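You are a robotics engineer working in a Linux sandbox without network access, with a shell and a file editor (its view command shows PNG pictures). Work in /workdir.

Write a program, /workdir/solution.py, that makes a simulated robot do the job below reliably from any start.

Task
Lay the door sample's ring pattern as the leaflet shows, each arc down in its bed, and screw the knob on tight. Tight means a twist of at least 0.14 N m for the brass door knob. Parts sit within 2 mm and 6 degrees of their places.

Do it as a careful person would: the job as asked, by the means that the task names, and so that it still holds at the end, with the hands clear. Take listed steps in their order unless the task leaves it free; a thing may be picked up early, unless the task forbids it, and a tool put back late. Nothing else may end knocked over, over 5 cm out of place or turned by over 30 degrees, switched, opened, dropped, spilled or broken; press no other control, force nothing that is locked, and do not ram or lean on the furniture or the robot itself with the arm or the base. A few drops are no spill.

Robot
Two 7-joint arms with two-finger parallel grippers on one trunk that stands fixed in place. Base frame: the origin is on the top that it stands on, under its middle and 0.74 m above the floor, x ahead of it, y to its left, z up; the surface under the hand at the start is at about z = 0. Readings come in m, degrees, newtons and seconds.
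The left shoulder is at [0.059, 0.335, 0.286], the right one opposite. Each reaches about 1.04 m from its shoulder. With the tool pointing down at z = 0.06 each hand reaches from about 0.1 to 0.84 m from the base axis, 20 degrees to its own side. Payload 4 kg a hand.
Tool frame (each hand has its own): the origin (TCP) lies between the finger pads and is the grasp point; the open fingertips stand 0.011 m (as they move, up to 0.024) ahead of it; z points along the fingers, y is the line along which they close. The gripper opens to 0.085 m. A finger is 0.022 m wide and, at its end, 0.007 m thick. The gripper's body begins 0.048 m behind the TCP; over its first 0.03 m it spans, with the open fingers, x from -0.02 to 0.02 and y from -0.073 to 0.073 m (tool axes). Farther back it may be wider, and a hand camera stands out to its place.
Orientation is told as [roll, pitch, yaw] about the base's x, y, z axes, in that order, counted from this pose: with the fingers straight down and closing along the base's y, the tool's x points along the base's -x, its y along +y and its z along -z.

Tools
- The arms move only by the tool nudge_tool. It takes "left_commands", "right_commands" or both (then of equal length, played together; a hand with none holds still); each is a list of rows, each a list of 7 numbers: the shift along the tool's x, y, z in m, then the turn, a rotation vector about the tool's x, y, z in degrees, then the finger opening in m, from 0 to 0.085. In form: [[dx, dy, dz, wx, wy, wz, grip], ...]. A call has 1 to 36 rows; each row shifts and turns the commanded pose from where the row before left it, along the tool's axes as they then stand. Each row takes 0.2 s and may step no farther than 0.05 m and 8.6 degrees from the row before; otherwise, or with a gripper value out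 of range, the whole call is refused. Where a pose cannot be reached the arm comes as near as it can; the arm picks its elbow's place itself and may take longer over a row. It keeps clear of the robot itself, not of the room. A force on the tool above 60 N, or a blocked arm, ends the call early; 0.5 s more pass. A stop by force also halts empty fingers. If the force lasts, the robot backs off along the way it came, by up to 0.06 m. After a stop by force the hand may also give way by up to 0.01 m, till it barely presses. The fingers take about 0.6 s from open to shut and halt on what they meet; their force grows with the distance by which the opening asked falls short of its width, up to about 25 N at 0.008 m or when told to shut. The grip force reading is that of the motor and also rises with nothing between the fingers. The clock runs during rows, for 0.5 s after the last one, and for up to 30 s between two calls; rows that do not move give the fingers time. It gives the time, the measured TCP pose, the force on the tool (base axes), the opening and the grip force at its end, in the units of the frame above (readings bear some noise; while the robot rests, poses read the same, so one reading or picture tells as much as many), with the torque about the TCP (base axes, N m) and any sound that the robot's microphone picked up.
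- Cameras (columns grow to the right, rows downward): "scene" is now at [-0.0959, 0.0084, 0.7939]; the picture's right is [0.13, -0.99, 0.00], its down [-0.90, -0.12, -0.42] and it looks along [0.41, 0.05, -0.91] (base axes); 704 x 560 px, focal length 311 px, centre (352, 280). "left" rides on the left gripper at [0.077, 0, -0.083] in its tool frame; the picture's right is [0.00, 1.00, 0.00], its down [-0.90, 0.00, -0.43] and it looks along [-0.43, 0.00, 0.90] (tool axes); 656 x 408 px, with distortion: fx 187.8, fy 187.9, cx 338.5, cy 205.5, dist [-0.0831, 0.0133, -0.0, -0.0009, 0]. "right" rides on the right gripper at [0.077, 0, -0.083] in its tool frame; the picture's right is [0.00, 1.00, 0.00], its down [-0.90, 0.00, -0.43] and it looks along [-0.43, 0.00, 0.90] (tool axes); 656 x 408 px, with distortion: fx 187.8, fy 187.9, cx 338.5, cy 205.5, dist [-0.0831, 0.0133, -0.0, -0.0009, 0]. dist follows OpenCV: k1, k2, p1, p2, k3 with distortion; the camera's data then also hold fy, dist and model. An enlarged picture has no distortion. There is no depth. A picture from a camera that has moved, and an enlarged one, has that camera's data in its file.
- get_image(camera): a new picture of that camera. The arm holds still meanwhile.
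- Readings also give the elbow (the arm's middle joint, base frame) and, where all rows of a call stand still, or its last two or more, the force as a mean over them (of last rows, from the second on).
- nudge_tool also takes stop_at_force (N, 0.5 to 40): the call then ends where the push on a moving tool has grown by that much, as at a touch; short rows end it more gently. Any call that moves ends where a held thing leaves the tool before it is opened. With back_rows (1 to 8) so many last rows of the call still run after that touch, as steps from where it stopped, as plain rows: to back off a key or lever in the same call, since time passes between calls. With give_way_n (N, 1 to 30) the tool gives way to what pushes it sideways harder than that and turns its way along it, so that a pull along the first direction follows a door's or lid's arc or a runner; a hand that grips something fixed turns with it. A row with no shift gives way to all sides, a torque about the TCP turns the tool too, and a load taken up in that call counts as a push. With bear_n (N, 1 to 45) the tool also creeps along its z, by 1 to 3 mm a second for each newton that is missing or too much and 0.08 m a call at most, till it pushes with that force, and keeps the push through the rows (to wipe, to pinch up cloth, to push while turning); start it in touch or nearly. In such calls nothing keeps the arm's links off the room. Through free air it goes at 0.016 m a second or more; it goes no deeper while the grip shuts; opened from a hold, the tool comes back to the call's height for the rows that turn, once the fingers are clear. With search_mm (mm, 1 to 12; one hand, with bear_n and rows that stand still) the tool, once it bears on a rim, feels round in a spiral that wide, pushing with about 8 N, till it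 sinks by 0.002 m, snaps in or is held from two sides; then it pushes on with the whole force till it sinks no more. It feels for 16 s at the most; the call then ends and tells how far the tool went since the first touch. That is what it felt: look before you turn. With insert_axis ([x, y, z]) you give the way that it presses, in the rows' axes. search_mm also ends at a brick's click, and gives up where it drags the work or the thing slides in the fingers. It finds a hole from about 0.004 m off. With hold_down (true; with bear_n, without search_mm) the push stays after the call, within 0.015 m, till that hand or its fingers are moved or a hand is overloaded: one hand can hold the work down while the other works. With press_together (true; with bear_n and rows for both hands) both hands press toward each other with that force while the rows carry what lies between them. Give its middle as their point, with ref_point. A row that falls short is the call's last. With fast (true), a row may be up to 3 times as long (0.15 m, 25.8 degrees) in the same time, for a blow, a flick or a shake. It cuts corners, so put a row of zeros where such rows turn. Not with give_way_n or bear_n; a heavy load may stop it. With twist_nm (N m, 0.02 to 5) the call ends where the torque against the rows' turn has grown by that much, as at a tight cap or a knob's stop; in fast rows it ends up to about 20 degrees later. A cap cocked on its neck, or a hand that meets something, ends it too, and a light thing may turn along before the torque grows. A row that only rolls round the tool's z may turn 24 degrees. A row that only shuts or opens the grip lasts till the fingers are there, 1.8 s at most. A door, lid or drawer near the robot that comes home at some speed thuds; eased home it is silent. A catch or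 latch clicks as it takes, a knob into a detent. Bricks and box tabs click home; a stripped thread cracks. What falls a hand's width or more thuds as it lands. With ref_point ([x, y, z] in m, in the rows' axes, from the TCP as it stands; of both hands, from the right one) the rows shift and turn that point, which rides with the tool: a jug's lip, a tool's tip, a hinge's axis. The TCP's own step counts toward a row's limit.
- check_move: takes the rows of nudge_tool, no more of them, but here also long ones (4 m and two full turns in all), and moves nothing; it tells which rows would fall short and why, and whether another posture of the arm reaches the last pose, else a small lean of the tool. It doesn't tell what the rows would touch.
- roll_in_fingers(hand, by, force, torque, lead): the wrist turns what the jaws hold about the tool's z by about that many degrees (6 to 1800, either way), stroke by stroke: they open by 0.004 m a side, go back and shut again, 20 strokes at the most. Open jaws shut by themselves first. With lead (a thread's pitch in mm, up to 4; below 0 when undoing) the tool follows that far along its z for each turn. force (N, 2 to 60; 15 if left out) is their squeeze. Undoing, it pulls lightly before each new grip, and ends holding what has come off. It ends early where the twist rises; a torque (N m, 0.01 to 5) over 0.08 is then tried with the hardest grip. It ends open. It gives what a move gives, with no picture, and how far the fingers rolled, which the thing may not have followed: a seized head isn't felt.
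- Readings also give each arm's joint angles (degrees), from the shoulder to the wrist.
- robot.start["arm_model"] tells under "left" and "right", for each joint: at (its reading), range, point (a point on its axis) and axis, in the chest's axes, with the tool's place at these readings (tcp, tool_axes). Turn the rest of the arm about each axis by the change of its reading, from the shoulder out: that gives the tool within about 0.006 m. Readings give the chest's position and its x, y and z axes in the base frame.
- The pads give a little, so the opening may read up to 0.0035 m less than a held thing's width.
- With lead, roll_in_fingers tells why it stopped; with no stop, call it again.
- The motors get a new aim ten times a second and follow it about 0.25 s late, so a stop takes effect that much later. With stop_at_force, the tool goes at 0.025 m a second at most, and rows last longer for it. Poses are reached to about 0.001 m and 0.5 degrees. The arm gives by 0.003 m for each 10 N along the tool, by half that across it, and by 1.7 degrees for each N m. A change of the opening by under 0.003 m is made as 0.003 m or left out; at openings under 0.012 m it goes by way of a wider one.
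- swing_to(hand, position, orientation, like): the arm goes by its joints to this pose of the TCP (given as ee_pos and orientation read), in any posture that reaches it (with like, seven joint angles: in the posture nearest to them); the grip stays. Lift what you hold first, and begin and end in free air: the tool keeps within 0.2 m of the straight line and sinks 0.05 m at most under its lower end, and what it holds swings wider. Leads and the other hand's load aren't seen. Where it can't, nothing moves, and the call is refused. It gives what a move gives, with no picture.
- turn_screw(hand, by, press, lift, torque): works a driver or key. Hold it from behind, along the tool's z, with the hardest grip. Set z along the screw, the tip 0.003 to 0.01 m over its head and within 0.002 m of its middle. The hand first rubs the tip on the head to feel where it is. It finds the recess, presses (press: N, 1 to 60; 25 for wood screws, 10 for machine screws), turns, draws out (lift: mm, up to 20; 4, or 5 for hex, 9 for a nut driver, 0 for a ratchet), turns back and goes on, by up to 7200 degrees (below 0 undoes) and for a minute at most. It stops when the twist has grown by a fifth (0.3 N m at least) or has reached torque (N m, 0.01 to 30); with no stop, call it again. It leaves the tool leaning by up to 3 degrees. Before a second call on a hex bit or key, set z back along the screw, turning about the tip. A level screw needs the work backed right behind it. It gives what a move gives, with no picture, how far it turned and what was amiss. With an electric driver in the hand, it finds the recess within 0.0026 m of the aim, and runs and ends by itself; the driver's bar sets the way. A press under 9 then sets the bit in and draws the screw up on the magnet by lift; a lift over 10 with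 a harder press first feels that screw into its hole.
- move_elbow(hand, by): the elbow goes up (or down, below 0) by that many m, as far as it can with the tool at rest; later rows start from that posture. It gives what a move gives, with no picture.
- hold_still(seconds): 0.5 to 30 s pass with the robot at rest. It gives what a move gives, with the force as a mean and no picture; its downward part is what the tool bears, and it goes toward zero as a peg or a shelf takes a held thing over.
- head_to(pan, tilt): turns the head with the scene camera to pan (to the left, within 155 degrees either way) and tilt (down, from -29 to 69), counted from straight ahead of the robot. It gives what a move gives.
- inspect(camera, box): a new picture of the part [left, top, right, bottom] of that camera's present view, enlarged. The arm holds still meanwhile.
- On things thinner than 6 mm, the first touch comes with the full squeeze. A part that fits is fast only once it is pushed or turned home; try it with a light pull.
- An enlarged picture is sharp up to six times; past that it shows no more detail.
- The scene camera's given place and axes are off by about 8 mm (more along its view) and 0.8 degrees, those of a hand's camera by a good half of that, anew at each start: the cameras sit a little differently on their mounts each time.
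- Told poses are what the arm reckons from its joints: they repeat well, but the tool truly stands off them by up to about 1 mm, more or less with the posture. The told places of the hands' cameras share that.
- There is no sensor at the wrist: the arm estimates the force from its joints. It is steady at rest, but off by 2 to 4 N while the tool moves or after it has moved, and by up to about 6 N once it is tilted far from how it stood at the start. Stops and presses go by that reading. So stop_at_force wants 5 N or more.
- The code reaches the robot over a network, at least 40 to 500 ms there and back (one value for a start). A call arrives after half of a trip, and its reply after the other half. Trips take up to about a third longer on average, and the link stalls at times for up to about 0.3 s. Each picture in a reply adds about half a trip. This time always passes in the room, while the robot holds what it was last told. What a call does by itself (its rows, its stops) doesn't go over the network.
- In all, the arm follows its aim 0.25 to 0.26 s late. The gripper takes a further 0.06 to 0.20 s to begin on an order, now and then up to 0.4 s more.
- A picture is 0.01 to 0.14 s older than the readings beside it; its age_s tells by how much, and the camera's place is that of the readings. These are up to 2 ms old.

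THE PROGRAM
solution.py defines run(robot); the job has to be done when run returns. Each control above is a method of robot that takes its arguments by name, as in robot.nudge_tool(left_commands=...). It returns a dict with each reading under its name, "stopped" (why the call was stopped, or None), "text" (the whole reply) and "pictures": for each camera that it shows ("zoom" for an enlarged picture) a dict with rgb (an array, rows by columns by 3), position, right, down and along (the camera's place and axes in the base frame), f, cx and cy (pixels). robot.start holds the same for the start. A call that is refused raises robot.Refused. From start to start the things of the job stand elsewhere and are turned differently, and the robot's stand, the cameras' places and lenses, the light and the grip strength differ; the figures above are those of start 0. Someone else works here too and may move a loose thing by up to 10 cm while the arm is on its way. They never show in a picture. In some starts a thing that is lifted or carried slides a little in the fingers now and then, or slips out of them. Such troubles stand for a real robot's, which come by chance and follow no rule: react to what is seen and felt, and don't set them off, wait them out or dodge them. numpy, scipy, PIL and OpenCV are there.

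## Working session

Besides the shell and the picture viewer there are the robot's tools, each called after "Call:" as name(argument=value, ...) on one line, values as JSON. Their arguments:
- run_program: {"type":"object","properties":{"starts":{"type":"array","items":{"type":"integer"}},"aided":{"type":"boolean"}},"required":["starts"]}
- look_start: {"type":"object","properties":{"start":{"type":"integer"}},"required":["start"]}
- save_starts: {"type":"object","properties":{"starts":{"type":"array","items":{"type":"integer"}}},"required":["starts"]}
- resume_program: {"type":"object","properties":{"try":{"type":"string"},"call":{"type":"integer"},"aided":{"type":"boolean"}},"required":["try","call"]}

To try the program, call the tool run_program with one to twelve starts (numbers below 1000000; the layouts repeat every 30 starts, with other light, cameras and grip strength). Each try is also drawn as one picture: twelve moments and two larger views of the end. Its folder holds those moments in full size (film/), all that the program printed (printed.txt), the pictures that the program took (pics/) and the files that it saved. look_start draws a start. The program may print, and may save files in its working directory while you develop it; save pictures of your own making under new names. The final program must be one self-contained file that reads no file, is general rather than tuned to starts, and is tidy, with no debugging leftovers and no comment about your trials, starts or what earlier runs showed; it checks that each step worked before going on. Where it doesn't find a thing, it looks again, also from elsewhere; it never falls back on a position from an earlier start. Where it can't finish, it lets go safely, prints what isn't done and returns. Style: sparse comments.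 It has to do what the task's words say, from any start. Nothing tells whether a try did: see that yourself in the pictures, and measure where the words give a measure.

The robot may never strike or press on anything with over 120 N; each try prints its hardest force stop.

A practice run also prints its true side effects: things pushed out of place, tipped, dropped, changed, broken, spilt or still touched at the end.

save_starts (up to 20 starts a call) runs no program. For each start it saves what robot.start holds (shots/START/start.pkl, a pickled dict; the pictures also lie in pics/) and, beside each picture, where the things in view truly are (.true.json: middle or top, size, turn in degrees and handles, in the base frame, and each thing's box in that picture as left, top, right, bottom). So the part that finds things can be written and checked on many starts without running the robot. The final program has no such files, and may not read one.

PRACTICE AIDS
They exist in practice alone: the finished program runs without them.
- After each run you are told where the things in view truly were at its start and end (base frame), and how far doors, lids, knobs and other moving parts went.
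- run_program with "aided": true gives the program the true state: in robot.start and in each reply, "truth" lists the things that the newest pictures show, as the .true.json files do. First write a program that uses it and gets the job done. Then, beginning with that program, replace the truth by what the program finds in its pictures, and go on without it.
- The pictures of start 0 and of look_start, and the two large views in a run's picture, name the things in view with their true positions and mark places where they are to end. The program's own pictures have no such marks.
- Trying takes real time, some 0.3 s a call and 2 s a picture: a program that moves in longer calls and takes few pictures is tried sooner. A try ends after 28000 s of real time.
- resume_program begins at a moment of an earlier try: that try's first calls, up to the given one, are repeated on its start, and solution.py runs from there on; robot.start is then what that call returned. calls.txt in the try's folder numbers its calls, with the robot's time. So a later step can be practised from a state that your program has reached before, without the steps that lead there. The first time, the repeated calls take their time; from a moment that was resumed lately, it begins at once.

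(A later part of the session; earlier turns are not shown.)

```bash
cd /workdir; ls; ls src dev; wc -l src/*.py; cat src/a_geom.py
```

```text
dev
pics
runs
shots
solution.py
src
start0
v
dev:
cal0.py
cal1.npy
cal1.py
cal2.py
e3.py
e4.py
e5.py
e6.py
hook.py
kin0.py
lib.py
mont.py
room.py
show.py
t1.py
t10.py
t11.py
t12.py
t13.py
t14.py
t15.py
t16.py
t17.py
t18.py
t2.py
t3.py
t4.py
t5.py
t6.py
t7.py
t8.py
t9.py
x1.py
x2.py
x3.py
x4.py
x5.py
x6.py
x7.py

src:
a_geom.py
b_vision.py
c_fixtures.py
d_motion.py
e_rig.py
f_plan.py
g_look.py
h_job.py
z_run.py
  256 src/a_geom.py
  267 src/b_vision.py
   73 src/c_fixtures.py
  169 src/d_motion.py
  148 src/e_rig.py
  150 src/f_plan.py
  221 src/g_look.py
  247 src/h_job.py
   10 src/z_run.py
 1541 total
"""Lay the door sample's arcs in their beds in the leaflet's order, then screw the knob on."""
import itertools
from collections import Counter
from contextlib import suppress
from dataclasses import dataclass

import cv2
import numpy as np
from scipy.ndimage import map_coordinates
from scipy.optimize import least_squares
from scipy.spatial.transform import Rotation

DEG = np.pi / 180
HANDS = ("left", "right")
DOWN = np.diag([-1.0, 1.0, -1.0, 1.0])

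# A part's frame lies on its top face; an arc's at mid length, with x towards its convex side.
ARCS = {"inner": (0.0335, 90), "middle": (0.0665, 45), "outer": (0.0995, 45), "corner": (0.0295, 45)}
ARC_WIDTH, ARC_HEIGHT, END_GAP = 0.015, 0.014, 0.00175
KNOB_PROFILE = ((0.0, 0.013), (0.003, 0.016), (0.013, 0.016), (0.018, 0.0085), (0.031, 0.0085), (0.033, 0.011), (0.037, 0.011))
KNOB_HEIGHT, KNOB_WIDTH = 0.037, 0.032

# The door's frame lies on the table under the stud, with x away from the name plate.
DOOR_HALF, DOOR_TOP, BED_FLOOR, WALL_TOP, WALL_OFFSET, CORNER_CENTRE = 0.13, 0.016, 0.018, 0.021, 0.00925, 0.12
TABLE_HALF = 0.63

# The leaflet's frame lies on the table in the middle of its foot, with x towards its back.
LEAFLET_HALF, LEAFLET_TOP, LEAFLET_LEAN, LEAFLET_DEPTH = 0.21, 0.265, 0.505, 0.195

# The leaflet's steps: the kind of arc, and each bed's bearing from the stud with its colour.
STEPS = (
    ("inner", {180: "teal", 0: "cream"}),
    ("middle", {45: "gold", -45: "cream", -135: "gold", 135: "cream"}),
    ("outer", {45: "teal", -45: "gold", -135: "teal", 135: "gold"}),
    ("corner", {45: "cream", -45: "cream", -135: "cream", 135: "cream"}),
)
COLOURS = {kind: set(colours.values()) for kind, colours in STEPS}


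def frame(position=(0, 0, 0), turn=(0, 0, 0)):
    matrix = np.eye(4)
    matrix[:3, :3] = Rotation.from_rotvec(turn).as_matrix()
    matrix[:3, 3] = position
    return matrix


def flat(x=0.0, y=0.0, z=0.0, yaw=0.0):
    return frame((x, y, z), (0, 0, yaw))


def between(start, end):
    """Shift and rotation vector that lead from one frame to another, in the first one's axes."""
    step = np.linalg.inv(start) @ end
    return np.r_[step[:3, 3], Rotation.from_matrix(step[:3, :3]).as_rotvec()]


def apply(matrix, points):
    return np.asarray(points) @ matrix[:3, :3].T + matrix[:3, 3]


def local(matrix, points):
    return (np.asarray(points) - matrix[:3, 3]) @ matrix[:3, :3]


def yaw_of(matrix):
    return np.arctan2(matrix[1, 0], matrix[0, 0])


def tilt_of(matrix):
    return np.arccos(min(1.0, abs(matrix[2, 2])))


def spokes(angles):
    return np.stack([np.cos(angles), np.sin(angles), np.zeros_like(angles)], -1)


def arc_line(kind, offset, count, trim=END_GAP):
    """Points along an arc, offset from its centre line, and their radial directions."""
    radius, half = ARCS[kind]
    reach = half * DEG - np.arcsin(trim / (radius + offset))
    radial = spokes(np.linspace(-reach, reach, count))
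    return radial * (radius + offset) - (radius, 0, 0), radial


ARC_SIDES = (slice(0, 40), slice(40, 52), slice(52, 92), slice(92, 104))
ARC_ENDS = np.r_[ARC_SIDES[1], ARC_SIDES[3]]


def arc_edges(kind, offsets=(-0.0075, 0.007), gap=0.002, clear=0.0015):
    """Points round an arc and their outward normals; by default where its top face's rounded rim shows."""
    radius, half = ARCS[kind]
    points, normals = [], []
    for side, offset in zip((-1, 1), offsets):
        line, radial = arc_line(kind, offset, 40, gap + clear)
        along, across = spokes(side * DEG * np.array([half, half + 90.0]))
        end = (radius + np.linspace(offsets[0] + clear, offsets[1] - clear, 12)[:, None]) * along - gap * across - (radius, 0, 0)
        points += [line, end]
        normals += [side * radial, np.tile(across, (12, 1))]
    return np.vstack(points), np.vstack(normals)


def outside(gaps):
    """Distance from a solid, given the distances from its pairs of faces."""
    return np.linalg.norm(np.maximum(gaps, 0), axis=-1) + np.minimum(gaps.max(-1), 0)


def box_distance(points, low, high):
    return outside(np.maximum(np.subtract(low, points), np.subtract(points, high)))


def rod_distance(points, start, end, radius):
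    along = np.clip((points - start) @ (end - start) / ((end - start) @ (end - start)), 0, 1)
    return np.linalg.norm(points - start - along[..., None] * (end - start), axis=-1) - radius


@dataclass(eq=False)
class Part:
    kind: str
    colour: str
    pose: np.ndarray
    score: float = 1.0

    @property
    def place(self):
        return self.pose[:3, 3]

    @property
    def height(self):
        return KNOB_HEIGHT if self.kind == "knob" else ARC_HEIGHT

    @property
    def length(self):
        return KNOB_WIDTH if self.kind == "knob" else 2 * ARCS[self.kind][0] * ARCS[self.kind][1] * DEG

    @property
    def name(self):
        return "brass knob" if self.kind == "knob" else f"{self.colour} {self.kind} arc"

    @property
    def on_table(self):
        return abs(self.place[2] - self.height) < 0.002 and self.pose[2, 2] > np.cos(2 * DEG)

    def at(self, pose):
        return Part(self.kind, self.colour, pose, self.score)

    def slid(self, distance):
        """An arc moved along its own curve."""
        radius = ARCS[self.kind][0]
        return self.at(self.pose @ flat(-radius, yaw=distance / radius) @ flat(radius))

    def slices(self):
        """Convex pieces of the part's body, as points in the base frame."""
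        if self.kind == "knob":
            circle = spokes(np.linspace(0, 2 * np.pi, 24, endpoint=False))
            ribs = [circle * radius - (0, 0, depth) for depth, radius in KNOB_PROFILE]
        else:
            sides = [arc_line(self.kind, side * ARC_WIDTH / 2, 13)[0] for side in (-1, 1)]
            ribs = np.stack(sides + [side - (0, 0, ARC_HEIGHT) for side in sides], 1)
        return [apply(self.pose, np.vstack(pair)) for pair in zip(ribs[:-1], ribs[1:])]

    def points(self):
        return np.vstack(self.slices())

    def core(self):
        """Points along the middle of the part's body."""
        line = np.zeros((1, 3)) if self.kind == "knob" else arc_line(self.kind, 0, 15, 0.005)[0]
        return apply(self.pose, line - (0, 0, 0.007))

    def distance(self, points):
        x, y, z = local(self.pose, points).T
        upright = abs(z + self.height / 2) - self.height / 2
        if self.kind == "knob":
            return outside(np.c_[np.hypot(x, y) - KNOB_WIDTH / 2, upright])
        radius, half = ARCS[self.kind]
        beyond = (abs(np.arctan2(y, x + radius)) - half * DEG) * radius + END_GAP
        return outside(np.c_[abs(np.hypot(x + radius, y) - radius) - ARC_WIDTH / 2, beyond, upright])


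def beds():
    """Every arc as it lies in its bed, in the door's frame, grouped by the leaflet's steps."""
    steps = []
    for kind, colours in STEPS:
        radius = ARCS[kind][0]
        seat = flat(radius, 0, BED_FLOOR + ARC_HEIGHT)
        if kind == "corner":
            seat = flat(CORNER_CENTRE * np.sqrt(2), yaw=np.pi) @ seat
        steps.append([Part(kind, colour, flat(yaw=bearing * DEG) @ seat) for bearing, colour in colours.items()])
    return steps


def knob_seat():
    return Part("knob", "brass", flat(z=BED_FLOOR + KNOB_HEIGHT))


def departure(part, moved):
    """How far a part has moved, at the most."""
    return np.linalg.norm(moved.core() - part.core(), axis=1).max()


def overlap(part, others):
    return any(part.distance(other.core()).min() < 0 for other in others)


def door_walls():
    """Points along the tops of the beds' walls and their normals, in the door's frame."""
    points, normals = [], []
    for bed in itertools.chain(*beds()):
        line, normal = arc_edges(bed.kind, (-WALL_OFFSET, WALL_OFFSET), 0.0, 0.004)
        points.append(apply(bed.pose, line[::2] + (0, 0, WALL_TOP - bed.place[2])))
        normals.append(normal[::2] @ bed.pose[:3, :3].T)
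    return np.vstack(points), np.vstack(normals)


def door_rim():
    """Points along the door's upper edge and their normals."""
    side = np.c_[np.full(60, DOOR_HALF), np.linspace(-0.97, 0.97, 60) * DOOR_HALF, np.full(60, DOOR_TOP)]
    turns = [flat(yaw=quarter * np.pi / 2) for quarter in range(4)]
    return np.vstack([apply(turn, side) for turn in turns]), np.repeat([turn[:3, 0] for turn in turns], 60, axis=0)


def knob_edges():
    """The rims of the knob's top and of its head, with their outward normals."""
    circle = spokes(np.linspace(0, 2 * np.pi, 48, endpoint=False))
    return np.vstack([circle * radius - (0, 0, depth) for depth, radius in KNOB_PROFILE[:2]]), np.vstack([circle, circle])


def leaflet_edges():
    """Points along the leaflet's foot and sides, with their outward normals."""
    up, across = np.array([LEAFLET_LEAN, 0, 1]), np.array([0, 1.0, 0])
    foot = np.linspace(-0.97, 0.97, 80)[:, None] * LEAFLET_HALF * across
    side = np.linspace(0.005, 0.15, 25)[:, None] * up
    points = np.vstack([foot, side + LEAFLET_HALF * across, side - LEAFLET_HALF * across]) + 0.001 * up
    return points, np.repeat([-up / np.linalg.norm(up), across, -across], [80, 25, 25], axis=0)


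def leaflet_corners():
    top = LEAFLET_TOP * LEAFLET_LEAN
    return np.array([(x, y, z) for y in (-LEAFLET_HALF, LEAFLET_HALF) for x, z in ((0, 0), (top, LEAFLET_TOP), (LEAFLET_DEPTH, 0))])


def fingertip(opening):
    """How far the fingertips stand ahead of the TCP."""
    return 0.0238 - 0.0128 * ((opening - 0.008) / 0.077) ** 2


def finger_ribs(opening):
    """Corners of both fingers' cross-sections from the tip to the palm, in the tool's frame."""
    half, tip = opening / 2, fingertip(opening)
    sections = ((tip, 0.011, half, half + 0.007), (tip - 0.010, 0.011, half, half + 0.0135), (tip - 0.037, 0.011, half, half + 0.0135),
                (tip - 0.050, 0.020, half / 2, half + 0.024), (-0.073, 0.020, 0, 0.062 + half / 4))
    return np.array([[[(x, side * y, z) for x in (-depth, depth) for y in (inner, outer)]
                      for z, depth, inner, outer in sections] for side in (-1, 1)])


WALLS, RIM = (*door_walls(), "wall"), (*door_rim(), "first")
INVENTORY = Counter(part.name for part in itertools.chain(*beds(), [knob_seat()]))
```

```bash
cd /workdir; cat src/h_job.py src/z_run.py dev/x6.py dev/hook.py
```

```text
TRIES, KNOB_TWIST, THREAD_LEAD, THREAD_START = 5, 0.25, 1.0, 0.0063


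class Job:
    def __init__(self, robot):
        self.room = Room()
        self.rig = Rig(robot, self.room)
        self.lookout, self.planner = Lookout(self.rig), Planner(self.rig)
        self.attempt, self.lost, self.tight = None, None, False

    def go(self, hand, pose):
        posture = self.rig.arms[hand].solve(pose)[0]
        if not np.isfinite(posture).all():
            raise Trouble(f"out of the {hand} arm's reach")
        self.rig.travel(hand, posture, pose)

    def approach(self, part, way):
        """Bring the open hand over the part; gives the part as it lies, or None if the way no longer suits."""
        rig, hand = self.rig, way.hand
        rig.travel(other(hand), REST)
        rig.grip(hand, way.opening)
        self.go(hand, backed(part.pose @ way.hold, LOOK_BACK))
        seen = self.lookout.look_at(hand, part, 0.06)
        if seen:
            rig.move(hand, backed(seen.pose @ way.hold, NEAR_BACK))
            seen = self.lookout.look_at(hand, seen, 0.03)
        if seen:
            posture = rig.arms[hand].solve(seen.pose @ way.hold, rig.posture(hand))
            if np.isfinite(posture).all() and rig.clearance(hand, posture, ignore=[seen])[0] > -0.001:
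                return seen
        rig.move(hand, backed(part.pose @ way.hold, LOOK_BACK))
        if not seen:
            self.lookout.notice(rig.look(hand, surroundings(part, 0.16)))
            self.lookout.search(part.name, part.place)
        return None

    def take(self, part, way):
        """Pick the part up; gives False if it doesn't lie as it did."""
        rig, hand = self.rig, way.hand
        self.attempt = hand, part.pose @ way.hold
        seen = self.approach(part, way)
        if not seen:
            return False
        grasp = seen.pose @ way.hold
        rig.move(hand, backed(grasp, 0.016))
        if rig.move(hand, grasp, stop_at_force=10):
            raise Trouble(f"the fingers met something beside the {part.name}")
        rig.grip(hand, 0.0)
        note('width', part.name, round(way.width, 4), rig.width(hand), rig.reading[hand + '_finger_force'], 'moved', round(departure(part, seen), 4))
        if not -0.005 < rig.width(hand) - way.width < 0.003:
            raise Trouble(f"the fingers didn't close on the {part.name}")
        self.room.loose.remove(seen)
        gripped = fit_held(rig.look(hand, surroundings(seen, 0.015)), seen, rig.tool(hand), 1e-5)
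        note('gripped', round(gripped.score, 2), mm(seen.pose, gripped.pose))
        gripped = gripped if gripped.score > 0.65 else seen
        rig.held[hand] = gripped.at(np.linalg.inv(rig.tool(hand)) @ gripped.pose)
        rig.move(hand, raised(rig.aim[hand], max(0.02, CARRY - seen.points()[:, 2].min())))
        return True

    def let_go(self, hand):
        self.rig.held[hand] = None
        self.rig.grip(hand, min(0.085, self.rig.width(hand) + 0.008))

    def put_down(self, hand, pose):
        rig, part = self.rig, self.rig.held[hand]
        tool = pose @ np.linalg.inv(part.pose)
        self.attempt = hand, tool
        self.go(hand, raised(tool, CARRY))
        rig.move(hand, raised(tool, 0.015))
        rig.move(hand, tool, stop_at_force=8)
        self.room.loose.append(part.at(pose))
        self.let_go(hand)
        rig.move(hand, backed(rig.aim[hand], LOOK_BACK))
        self.lookout.notice(rig.look(hand, surroundings(part.at(pose), 0.05)))
        self.lookout.search(part.name, pose[:3, 3])

    def fetch(self, goal):
        """Get a part for this place into a hand that can bring it there; gives the hand."""
        for _ in range(TRIES):
            if not any(part.name == goal.name for part in self.room.loose):
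                self.lookout.search(goal.name)
            parts = sorted((part for part in self.room.loose if part.name == goal.name), key=lambda part: departure(part, goal))
            parts = [part for part in parts if not part.on_table][:1] or parts
            ways = [(way, part) for part in parts for way in [self.planner.direct(part, goal)] if way]
            ways = ways or [(way, part) for part in parts for way in [self.planner.relay(part, goal)] if way]
            if not ways:
                raise Trouble(f"no way to take the {goal.name}")
            way, part = min(ways, key=lambda entry: entry[0].cost)
            note('==', part.name, way.hand, round(way.cost, 1), 'direct' if way.rest is None else 'relay', round(tilt_of(way.hold) / DEG), self.rig.reading['t'])
            if not self.take(part, way):
                note('MOVED')
                continue
            if way.rest is None:
                return way.hand
            self.put_down(way.hand, way.rest)
        raise Trouble(f"the {goal.name} couldn't be taken")

    def line_up(self, hand, goal):
        """Look at the held part over its place; gives the tool's frame that would seat it."""
        rig, part = self.rig, self.rig.carried(hand)
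        view = rig.look(hand, np.vstack([surroundings(part, 0.012), surroundings(goal, 0.035)]))
        fitted = fit_held(view, part, rig.tool(hand), 1e-5)
        note('  held', round(fitted.score, 2), mm(part.pose, fitted.pose))
        if fitted.score > 0.7 and departure(part, fitted) > 0.002:
            note('SLID')
            rig.held[hand] = part.at(np.linalg.inv(rig.tool(hand)) @ fitted.pose)
        door = self.lookout.locate_door(view, [rig.carried(hand)])
        return door @ np.linalg.inv(self.room.door) @ goal.pose @ np.linalg.inv(rig.held[hand].pose)

    def bring(self, hand, goal):
        """Carry the held part to just over its place; gives the tool's frame that would seat it."""
        self.attempt = hand, goal.pose @ np.linalg.inv(self.rig.held[hand].pose)
        self.go(hand, raised(self.attempt[1], CARRY - BED_FLOOR))
        self.rig.move(hand, raised(self.line_up(hand, goal), 0.019))
        return self.line_up(hand, goal)

    def lay(self, bed):
        """Lower an arc in small circles, so that it finds its way between the walls before it bears on them."""
        rig, hand = self.rig, self.fetch(bed)
        seat = self.bring(hand, bed)
        stopped = rig.move(hand, raised(seat, 0.003), stop_at_force=10)
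        note('  seat', bool(stopped), mm(seat, rig.tool(hand)), rig.reading[hand + '_wrist_force'])
        if rig.tool(hand)[2, 3] - seat[2, 3] > 0.007:
            raise Trouble(f"the {bed.name} met something over its bed")
        angles = np.linspace(0, 6 * np.pi, 37)[1:]
        radii = 0.0025 * np.minimum(1, np.minimum(angles, angles[-1] - angles) / 2)
        rig.follow(hand, [rig.aim[hand] @ flat(radius * np.cos(angle), radius * np.sin(angle), 0.0045 * angle / angles[-1], 10 * radius * np.sin(1.5 * angle))
                          for angle, radius in zip(angles, radii)])
        note('  rub', mm(seat, rig.tool(hand)), rig.reading[hand + '_wrist_force'], rig.reading['stopped'])
        self.let_go(hand)
        self.room.laid.append(bed)
        rig.move(hand, raised(rig.aim[hand], 0.06))
        laid = fit_part([rig.look(hand, surroundings(bed, 0.03))], bed, ON_TABLE, (0.003, 0.0015))[0]
        note('  laid', round(laid.score, 2), round(departure(bed, laid) * 1e3, 1))
        return laid.score > 0.55 and departure(bed, laid) < 0.0035

    def lay_step(self, step):
        """Fill these beds, until they and all that were filled before are seen to be down."""
        due = self.room.laid + step
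        for limit in np.linspace(0.0013, 0.002, TRIES):
            limits = {bed: limit if bed in step else 0.002 for bed in due}
            for bed in [bed for bed in due if bed not in self.room.laid]:
                if not self.persist(self.lay, bed) and len(self.room.laid) < len(due):
                    self.persist(self.lookout.check_beds, limits)
                    if bed not in self.room.laid:
                        break
            else:
                self.persist(self.lookout.check_beds, limits)
            if len(self.room.laid) == len(due):
                return
        raise Trouble("an arc wouldn't go down in its bed")

    def set_knob(self, goal):
        """Set the knob on the stud, down to the start of its thread; gives the hand, which still holds it."""
        rig, hand = self.rig, self.fetch(goal)
        turned = [goal.pose @ flat(yaw=yaw * DEG) for yaw in range(0, 360, 15)]
        wrists = rig.arms[hand].solve(turned @ np.linalg.inv(rig.held[hand].pose))[:, 6]
        seat = self.bring(hand, goal.at(turned[np.nan_to_num(abs(wrists), nan=np.inf).argmin()]))
        rig.move(hand, raised(seat, 0.003), stop_at_force=8)
        note('  touch', mm(seat, rig.tool(hand)))
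        if rig.tool(hand)[2, 3] - seat[2, 3] > THREAD_START + 0.002:
            rig.follow(hand, [rig.aim[hand]] * 2, bear_n=8, search_mm=5)
            note('  SEARCH', mm(seat, rig.tool(hand)), rig.reading['stopped'])
        miss = rig.tool(hand)[:3, 3] - seat[:3, 3]
        if not 0.0035 < miss[2] < THREAD_START + 0.003 or np.hypot(*miss[:2]) > 0.006:
            raise Trouble("the knob didn't go onto the stud")
        rig.held[hand] = None
        self.room.laid.append(goal)
        return hand

    def tighten(self, hand):
        """Turn the knob until it holds the twist twice without giving way."""
        rig = self.rig
        for _ in range(8):
            stopped = rig.call("roll_in_fingers", hand=hand, by=1800, force=25, torque=KNOB_TWIST, lead=THREAD_LEAD)
            rig.aim[hand], rig.opening[hand] = rig.tool(hand), rig.width(hand)
            note('  roll', rig.tool(hand)[:3, 3].round(4), rig.reading['fingers rolled'], stopped)
            if "torque asked" in (stopped or "") and abs(rig.reading["fingers rolled"]) < 20:
                return
        raise Trouble("the knob doesn't come tight")

    def knob_is_home(self, goal):
        knob = fit_part(self.lookout.door_views(), goal, (0.02, 0.02, 0.02, 0.1, 0.1, 1e-4), (0.004, 0.002, 0.0012))[0]
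        note('  knob', round(knob.score, 2), mm(goal.pose, knob.pose))
        return knob.score > 0.55 and departure(goal, knob) < 0.002

    def recover(self):
        """Get the hands free and clear, and find what has slipped."""
        rig = self.rig
        for hand in HANDS:
            if not rig.held[hand] and rig.opening[hand] == 0 and rig.width(hand) > 0.008:
                self.let_go(hand)
            if rig.tool(hand)[2, 3] < 0.08:
                rig.move(hand, backed(rig.tool(hand), 0.04))
            if rig.held[hand]:
                spot = self.planner.parking(hand)
                if spot is None:
                    raise Trouble(f"no place to put the {rig.held[hand].name}")
                self.put_down(hand, spot)
        if self.lost:
            self.lookout.search(self.lost.name, self.lost.place)
            self.lost = None

    def persist(self, action, *arguments):
        """Do something, and after a mishap put things right and try again."""
        for tries_left in reversed(range(TRIES)):
            try:
                self.recover()
                self.attempt = None
                return action(*arguments)
            except Trouble as trouble:
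                note('TROUBLE', trouble, self.rig.reading['t'])
                if not tries_left:
                    raise
                if isinstance(trouble, Slip):
                    self.lost = trouble.part
                elif self.attempt:
                    self.planner.failed.append(self.attempt)

    def work(self):
        self.persist(self.lookout.get_bearings)
        for step in beds():
            self.lay_step([bed.at(self.room.door @ bed.pose) for bed in step])
        goal = knob_seat().at(self.room.door @ knob_seat().pose)
        self.tighten(self.persist(self.set_knob, goal))
        if not self.persist(self.knob_is_home, goal):
            raise Trouble("the knob has stopped short of the door")
        self.tight = True

    def stand_down(self):
        """Set down whatever is still held and take the hands clear."""
        rig, self.lost = self.rig, None
        with suppress(Trouble):
            self.recover()
        for hand in HANDS:
            with suppress(Trouble):
                if rig.held[hand]:
                    rig.move(hand, raised(rig.aim[hand], -rig.carried(hand).points()[:, 2].min()), stop_at_force=8)
                    self.let_go(hand)
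                    rig.move(hand, backed(rig.aim[hand], 0.06))
                rig.travel(hand, REST)

    def undone(self):
        arcs = INVENTORY - Counter(part.name for part in self.room.laid + [knob_seat()])
        return [f"lay {count} {name}" for name, count in arcs.items()] + ["screw the knob on tight"] * (not self.tight)


def run(robot):
    job = Job(robot)
    try:
        job.work()
    except Trouble as trouble:
        print(f"Stopped: {trouble}. Not done: {', '.join(job.undone())}.")
    finally:
        job.stand_down()
def run(robot):
    import traceback
    job=Job(Spy(robot))
    try: job.work()
    except Trouble as trouble: print(f"Stopped: {trouble}. Not done: {', '.join(job.undone())}.")
    except Exception: print(traceback.format_exc()[-700:])
    try: job.stand_down()
    except Exception: print(traceback.format_exc()[-400:])
    save(door=job.room.door,mounts=job.rig.mounts,leaflet=job.room.leaflet)


import pickle as _pickle
LOG=[]
class Spy:
    def __init__(s,robot): s.robot=robot;s.start=robot.start;s.Refused=robot.Refused;s.last=robot.start;s.zoom=None
    def __getattr__(s,n):
        def f(**k):
            r=getattr(s.robot,n)(**k)
            if n=='inspect': s.zoom=r
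            elif n!='check_move': s.last=r
            return r
        return f
_picture=Rig.picture
def _pic(rig,camera,box,distance=1.0):
    v=_picture(rig,camera,box,distance);z=dict(rig.robot.zoom['pictures']['zoom'])
    z['rgb']=cv2.imencode('.png',z['rgb'])[1]
    import inspect as _i
    LOG.append(dict(h=camera,dist=distance,pic=z,mount=v.mount,blockers=[np.float32(b) for b in v.blockers],tag='/'.join(f.function for f in _i.stack(0)[1:5]),truth=rig.robot.zoom.get('truth'),
      r={k:x for k,x in rig.reading.items() if k not in('pictures','truth','text','arm_model')},door=rig.room.door,leaflet=rig.room.leaflet,
      held=[(p.kind,p.colour,p.pose) for p in [rig.held.get(camera)] if p],laid=[(p.kind,p.colour,p.pose) for p in rig.room.laid],loose=[(p.kind,p.colour,p.pose) for p in rig.room.loose]))
    return v
Rig.picture=_pic
def save(**k): _pickle.dump(dict(log=LOG,**k),open('log.pkl','wb'))
def mm(a,b): return ' '.join('%.1f'%x for x in between(a,b)*np.r_[[1e3]*3,[1/DEG]*3])
NOTES=open('notes.txt','w')
def note(*a): print(*a,'#%d'%len(LOG),file=NOTES,flush=True)
```

```bash
cd /workdir; cat src/g_look.py
```

```text
def surroundings(part, margin):
    return (part.core()[:, None] + BALL * (margin, margin, 0.01) + (0, 0, 0.005)).reshape(-1, 3)


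class Lookout:
    """Keeps the room up to date from the cameras."""

    def __init__(self, rig):
        self.rig, self.room = rig, rig.room

    def scene(self, pan, tilt):
        self.rig.call("head_to", pan=pan, tilt=tilt)
        lens = self.rig.lenses["scene"]
        middle = np.array([lens["cx"], lens["cy"]])
        return self.rig.picture("scene", np.r_[middle * (1 - lens["f"] / 640), middle * (1 + lens["f"] / 640)])

    def find_fixtures(self):
        """Find the door and the leaflet; gives the view and the door as seen in it."""
        for hand in HANDS:
            self.rig.travel(hand, OVERLOOK)
        bases = [flat(0.35, 0, z, yaw * DEG) for yaw in range(-45, 45, 5) for z in (-0.02, 0, 0.02)]
        for pan, tilt in ((0, 58), (20, 54), (-20, 54), (0, 48), (0, 66)):
            view = self.scene(pan, tilt)
            door = find_door(view, bases, 0.33)
            leaflet = None if door is None else find_leaflet(view, flat(door[0, 3] + 0.2, door[1, 3]))
            if leaflet is not None:
                door = face_name_plate(view, door)
                self.room.door, self.room.leaflet = flat(*door[:2, 3], 0, yaw_of(door)), leaflet
                return view, np.linalg.inv(view.pose) @ door
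        raise Trouble("the door and its leaflet weren't found")

    def sight_door(self, hand):
        """Look at the door from three sides; gives each view with the door as seen in it."""
        rig, door, sightings = self.rig, self.room.door, []
        rig.travel(other(hand), REST)
        poses = [door @ flat(z=0.13, yaw=yaw * DEG) @ DOWN @ flat(-0.03) for yaw in range(0, 360, 45)]
        spots = [(posture, pose) for posture, pose in zip(rig.arms[hand].solve(poses), poses)
                 if np.isfinite(posture).all() and rig.clearance(hand, posture)[0] > 0.02]
        for twist in np.radians([-90, 0, 90, 135, 45, -45]):
            if len(sightings) == 3 or not spots:
                break
            rig.travel(hand, *spots.pop(np.argmin([abs(posture[6] - twist) for posture, _ in spots])))
            view = rig.look(hand, apply(door, spokes(np.arange(8) * np.pi / 4) * 0.135 + (0, 0, DOOR_TOP)))
            seen = find_door(view, [raised(door, z) for z in np.linspace(-0.03, 0.03, 16)], 0.05)
            if seen is not None:
                sightings.append((view, np.linalg.inv(view.pose) @ seen))
        if len(sightings) < 2:
            raise Trouble(f"the {hand} camera didn't make out the door")
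        return sightings

    def get_bearings(self):
        """Find everything, and calibrate the cameras on the door."""
        sightings = [self.find_fixtures()]
        views = [sightings[0][0]] + self.overlook(0)
        for hand in HANDS:
            sightings += self.sight_door(hand)
        self.room.door, self.rig.mounts = calibrate(sightings, self.room.door)
        for view in views:
            view.mount = self.rig.mounts[view.camera]
            view.hide()
        self.find_leaflet_again(views[0])
        self.room.register(distinct([part for view in views for part in self.find_parts(view)]))

    def find_leaflet_again(self, view):
        leaflet = find_leaflet(view, self.room.leaflet)
        if leaflet is not None:
            self.room.leaflet = leaflet

    def overlook(self, number):
        """Views of the whole table; each number stands for other viewpoints."""
        swivel, lean = ((0, 0), (30, 15), (-15, 30), (55, 5))[number % 4]
        views = []
        for hand, side in zip(HANDS, (1, -1)):
            try:
                self.rig.travel(hand, OVERLOOK + np.radians([side * swivel, lean, 0, -lean, 0, 0, 0]))
            except Trouble:
                continue
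        for hand, side in zip(HANDS, (1, -1)):
            for xs in ((0.0, 0.34), (0.26, 0.62 + lean / 200)):
                views.append(self.rig.look(hand, [(x, self.room.door[1, 3] + side * y, 0) for x in xs for y in (0.02, TABLE_HALF)]))
        return views + [self.scene(pan, 54) for pan in (30, -30)]

    def survey(self, number):
        views = self.overlook(number) + [self.scene(0, 58)]
        self.find_leaflet_again(views[-1])
        self.room.register(distinct([part for view in views for part in self.find_parts(view)]))

    def hide_leaflet(self, view):
        view.hide([apply(self.room.leaflet @ flat(0.004), leaflet_corners())])

    def find_parts(self, view):
        """The parts that lie on the table in a view."""
        strays = [part for part in self.room.loose if not part.on_table]

        def wanted(point):
            return (self.room.over_table(point) and not self.room.on_door(point)
                    and all(np.hypot(*(part.core() - point).T[:2]).min() > 0.025 for part in strays))

        self.hide_leaflet(view)
        return find_arcs(view, wanted) + find_knobs(view, wanted)

    def notice(self, view):
        """Bring the loose parts up to date with a close view."""
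        found = self.find_parts(view)
        for part in list(self.room.loose):
            if overlap(part, found) or fit_part([view], part, ON_TABLE, (0.002,))[2].mean() < 0.4:
                continue
            self.room.loose.remove(part)
            fitted = fit_along(lambda guess: fit_part([view], guess, ON_TABLE, (0.004, 0.002, 0.0015))[0], part)
            found += [fitted] if fitted.score > 0.55 else []
        self.room.register(found)

    def look_at(self, hand, part, margin):
        """Look at a loose part again; gives it as it now lies, or None if it isn't where it was."""
        self.notice(self.rig.look(hand, surroundings(part, margin)))
        for seen in self.room.loose:
            if seen.name == part.name and departure(part, seen) < 0.012:
                if part.kind == "knob" and part.on_table:
                    seen.pose = flat(*seen.place, yaw_of(part.pose))
                return seen
        return None

    def viewpoints(self, hand, centre):
        """For each of four sides, the postures and tool frames from which this hand's camera sees a point."""
        rig, sides = self.rig, []
        for bearing in np.radians([45, 135, 225, 315]):
            for height, yaws in ((0.19, (90, -90, 120, -120)), (0.24, (90, -90, 135, -135, 180))):
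                eye = centre + 0.09 * spokes(bearing) + (0, 0, height)
                poses = [flat(*eye, bearing + yaw * DEG) @ DOWN @ frame(-rig.eyes[hand][:3, 3]) for yaw in yaws]
                spots = [(posture, pose) for posture, pose in zip(rig.arms[hand].solve(poses), poses)
                         if np.isfinite(posture).all() and rig.clearance(hand, posture, other_posture=REST)[0] > 0.02]
                if spots:
                    sides.append(spots)
                    break
        return sides

    def views_round(self, centre):
        """Views of the patch round a point, from as many sides as a hand can reach."""
        rig, views = self.rig, []
        sides = {hand: self.viewpoints(hand, centre) for hand in HANDS}
        hand = max(HANDS, key=lambda hand: len(sides[hand]) - rig.tool(hand)[2, 3])
        rig.travel(other(hand), REST)
        for spots in sides[hand]:
            rig.travel(hand, *min(spots, key=lambda spot: abs(spot[0] - rig.posture(hand)).sum()))
            views.append(rig.look(hand, centre + spokes(np.arange(8) * np.pi / 4) * 0.16))
        return views

    def locate_door(self, view, covers):
        """The door's frame as this view tells it, from the walls and arcs that these parts don't cover."""
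        door, groups = self.room.door, []
        covered = view.silhouette([piece for part in covers + self.room.laid for piece in part.slices()])
        for points, normals, style in (WALLS, RIM):
            band = apply(door, points[:, None] + normals[:, None] * np.array([-0.0012, 0, 0.0012])[:, None])
            bare = np.nan_to_num(view.sample(covered, band), nan=1).max(1) == 0
            groups += [(points[bare], normals[bare], style)] if bare.sum() > 8 else []
        for part in self.room.laid:
            place, (points, normals) = np.linalg.inv(door) @ part.pose, arc_edges(part.kind)
            groups.append((apply(place, points[::2]), normals[::2] @ place[:3, :3].T, "strongest"))
        view.hide([piece for part in covers for piece in part.slices()])
        door, fits, seen = fit([view], door, groups, (0.001, 0.001, 0.0005, 0.002, 0.002, 0.003), (0.003, 0.002, 0.0015))
        note('  door', fits.sum(), seen.sum(), mm(self.room.door, door))
        view.hide()
        if share(fits, seen) < 0.5 or fits.sum() < 40:
            raise Trouble("the door's beds weren't made out")
        return door

    def door_views(self):
        """Views of the door, each with its camera set right by what it shows."""
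        views = self.views_round(apply(self.room.door, (0, 0, DOOR_TOP)))
        if len(views) < 2:
            raise Trouble("the door can't be seen from two sides")
        for view in views:
            view.told = self.room.door @ np.linalg.inv(self.locate_door(view, [])) @ view.told
            view.hide()
        return views

    def check_beds(self, limits):
        """Count as loose again each laid arc that stands higher than the limit for its bed, or has left it."""
        views = self.door_views()
        for bed in [part for part in self.room.laid if part.kind != "knob"]:
            part = fit_along(lambda guess: fit_part(views, guess, ANYHOW, (0.0015, 0.0015, 0.0012))[0], bed)
            shift = part.core() - bed.core()
            rise = max(shift[[0, -1], 2].max(), shift[:, 2].max() - 0.0006)
            note('  check', bed.name, round(part.score, 2), (shift[[0, 7, 14], 2] * 1e3).round(1), round(np.hypot(*shift.T[:2]).max() * 1e3, 1))
            if part.score < 0.55 or rise > limits[bed] or np.hypot(*shift.T[:2]).max() > limits[bed] + 0.001:
                note('UNSEATED', bed.name)
                self.room.laid.remove(bed)
                self.room.loose += [part] if part.score >= 0.55 else []
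        self.gather(views)

    def gather(self, views):
        """Add the missing parts that these views of one patch show, however they lie."""
        missing = self.room.missing()

        def wanted(part):
            return (any(name.endswith(part.name if part.colour else f"{part.kind} arc") for name in missing)
                    and self.room.over_table(part.place) and self.room.low_distance(part.core()).min() > 0.001)

        for view in views:
            self.hide_leaflet(view)
        found = find_strays(views, wanted) if missing and len(views) > 1 else []
        for part in found:
            note('stray', part.name, round(part.score, 2), part.place.round(4), round(tilt_of(part.pose) / DEG))
            if part.core()[:, 2].max() < ARC_HEIGHT / 2 + 0.0035:
                part.pose = flat(*part.place[:2], ARC_HEIGHT, yaw_of(part.pose))
        self.room.register(found)
        for view in views if self.room.missing() else ():
            self.notice(view)

    def search(self, name, near=None):
        """Look for a missing part: round a point, on the door, then over the whole table from several sides."""
        looks = [] if near is None else [lambda: self.gather(self.views_round(near * (1, 1, 0)))]
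        surveys = [lambda number=number: self.survey(number) for number in range(4)]
        for look in looks + surveys[:1] + [lambda: self.gather(self.door_views())] + surveys[1:]:
            if name in self.room.missing():
                note('search', name)
                look()
        if name in self.room.missing():
            raise Trouble(f"the {name} wasn't found")
```

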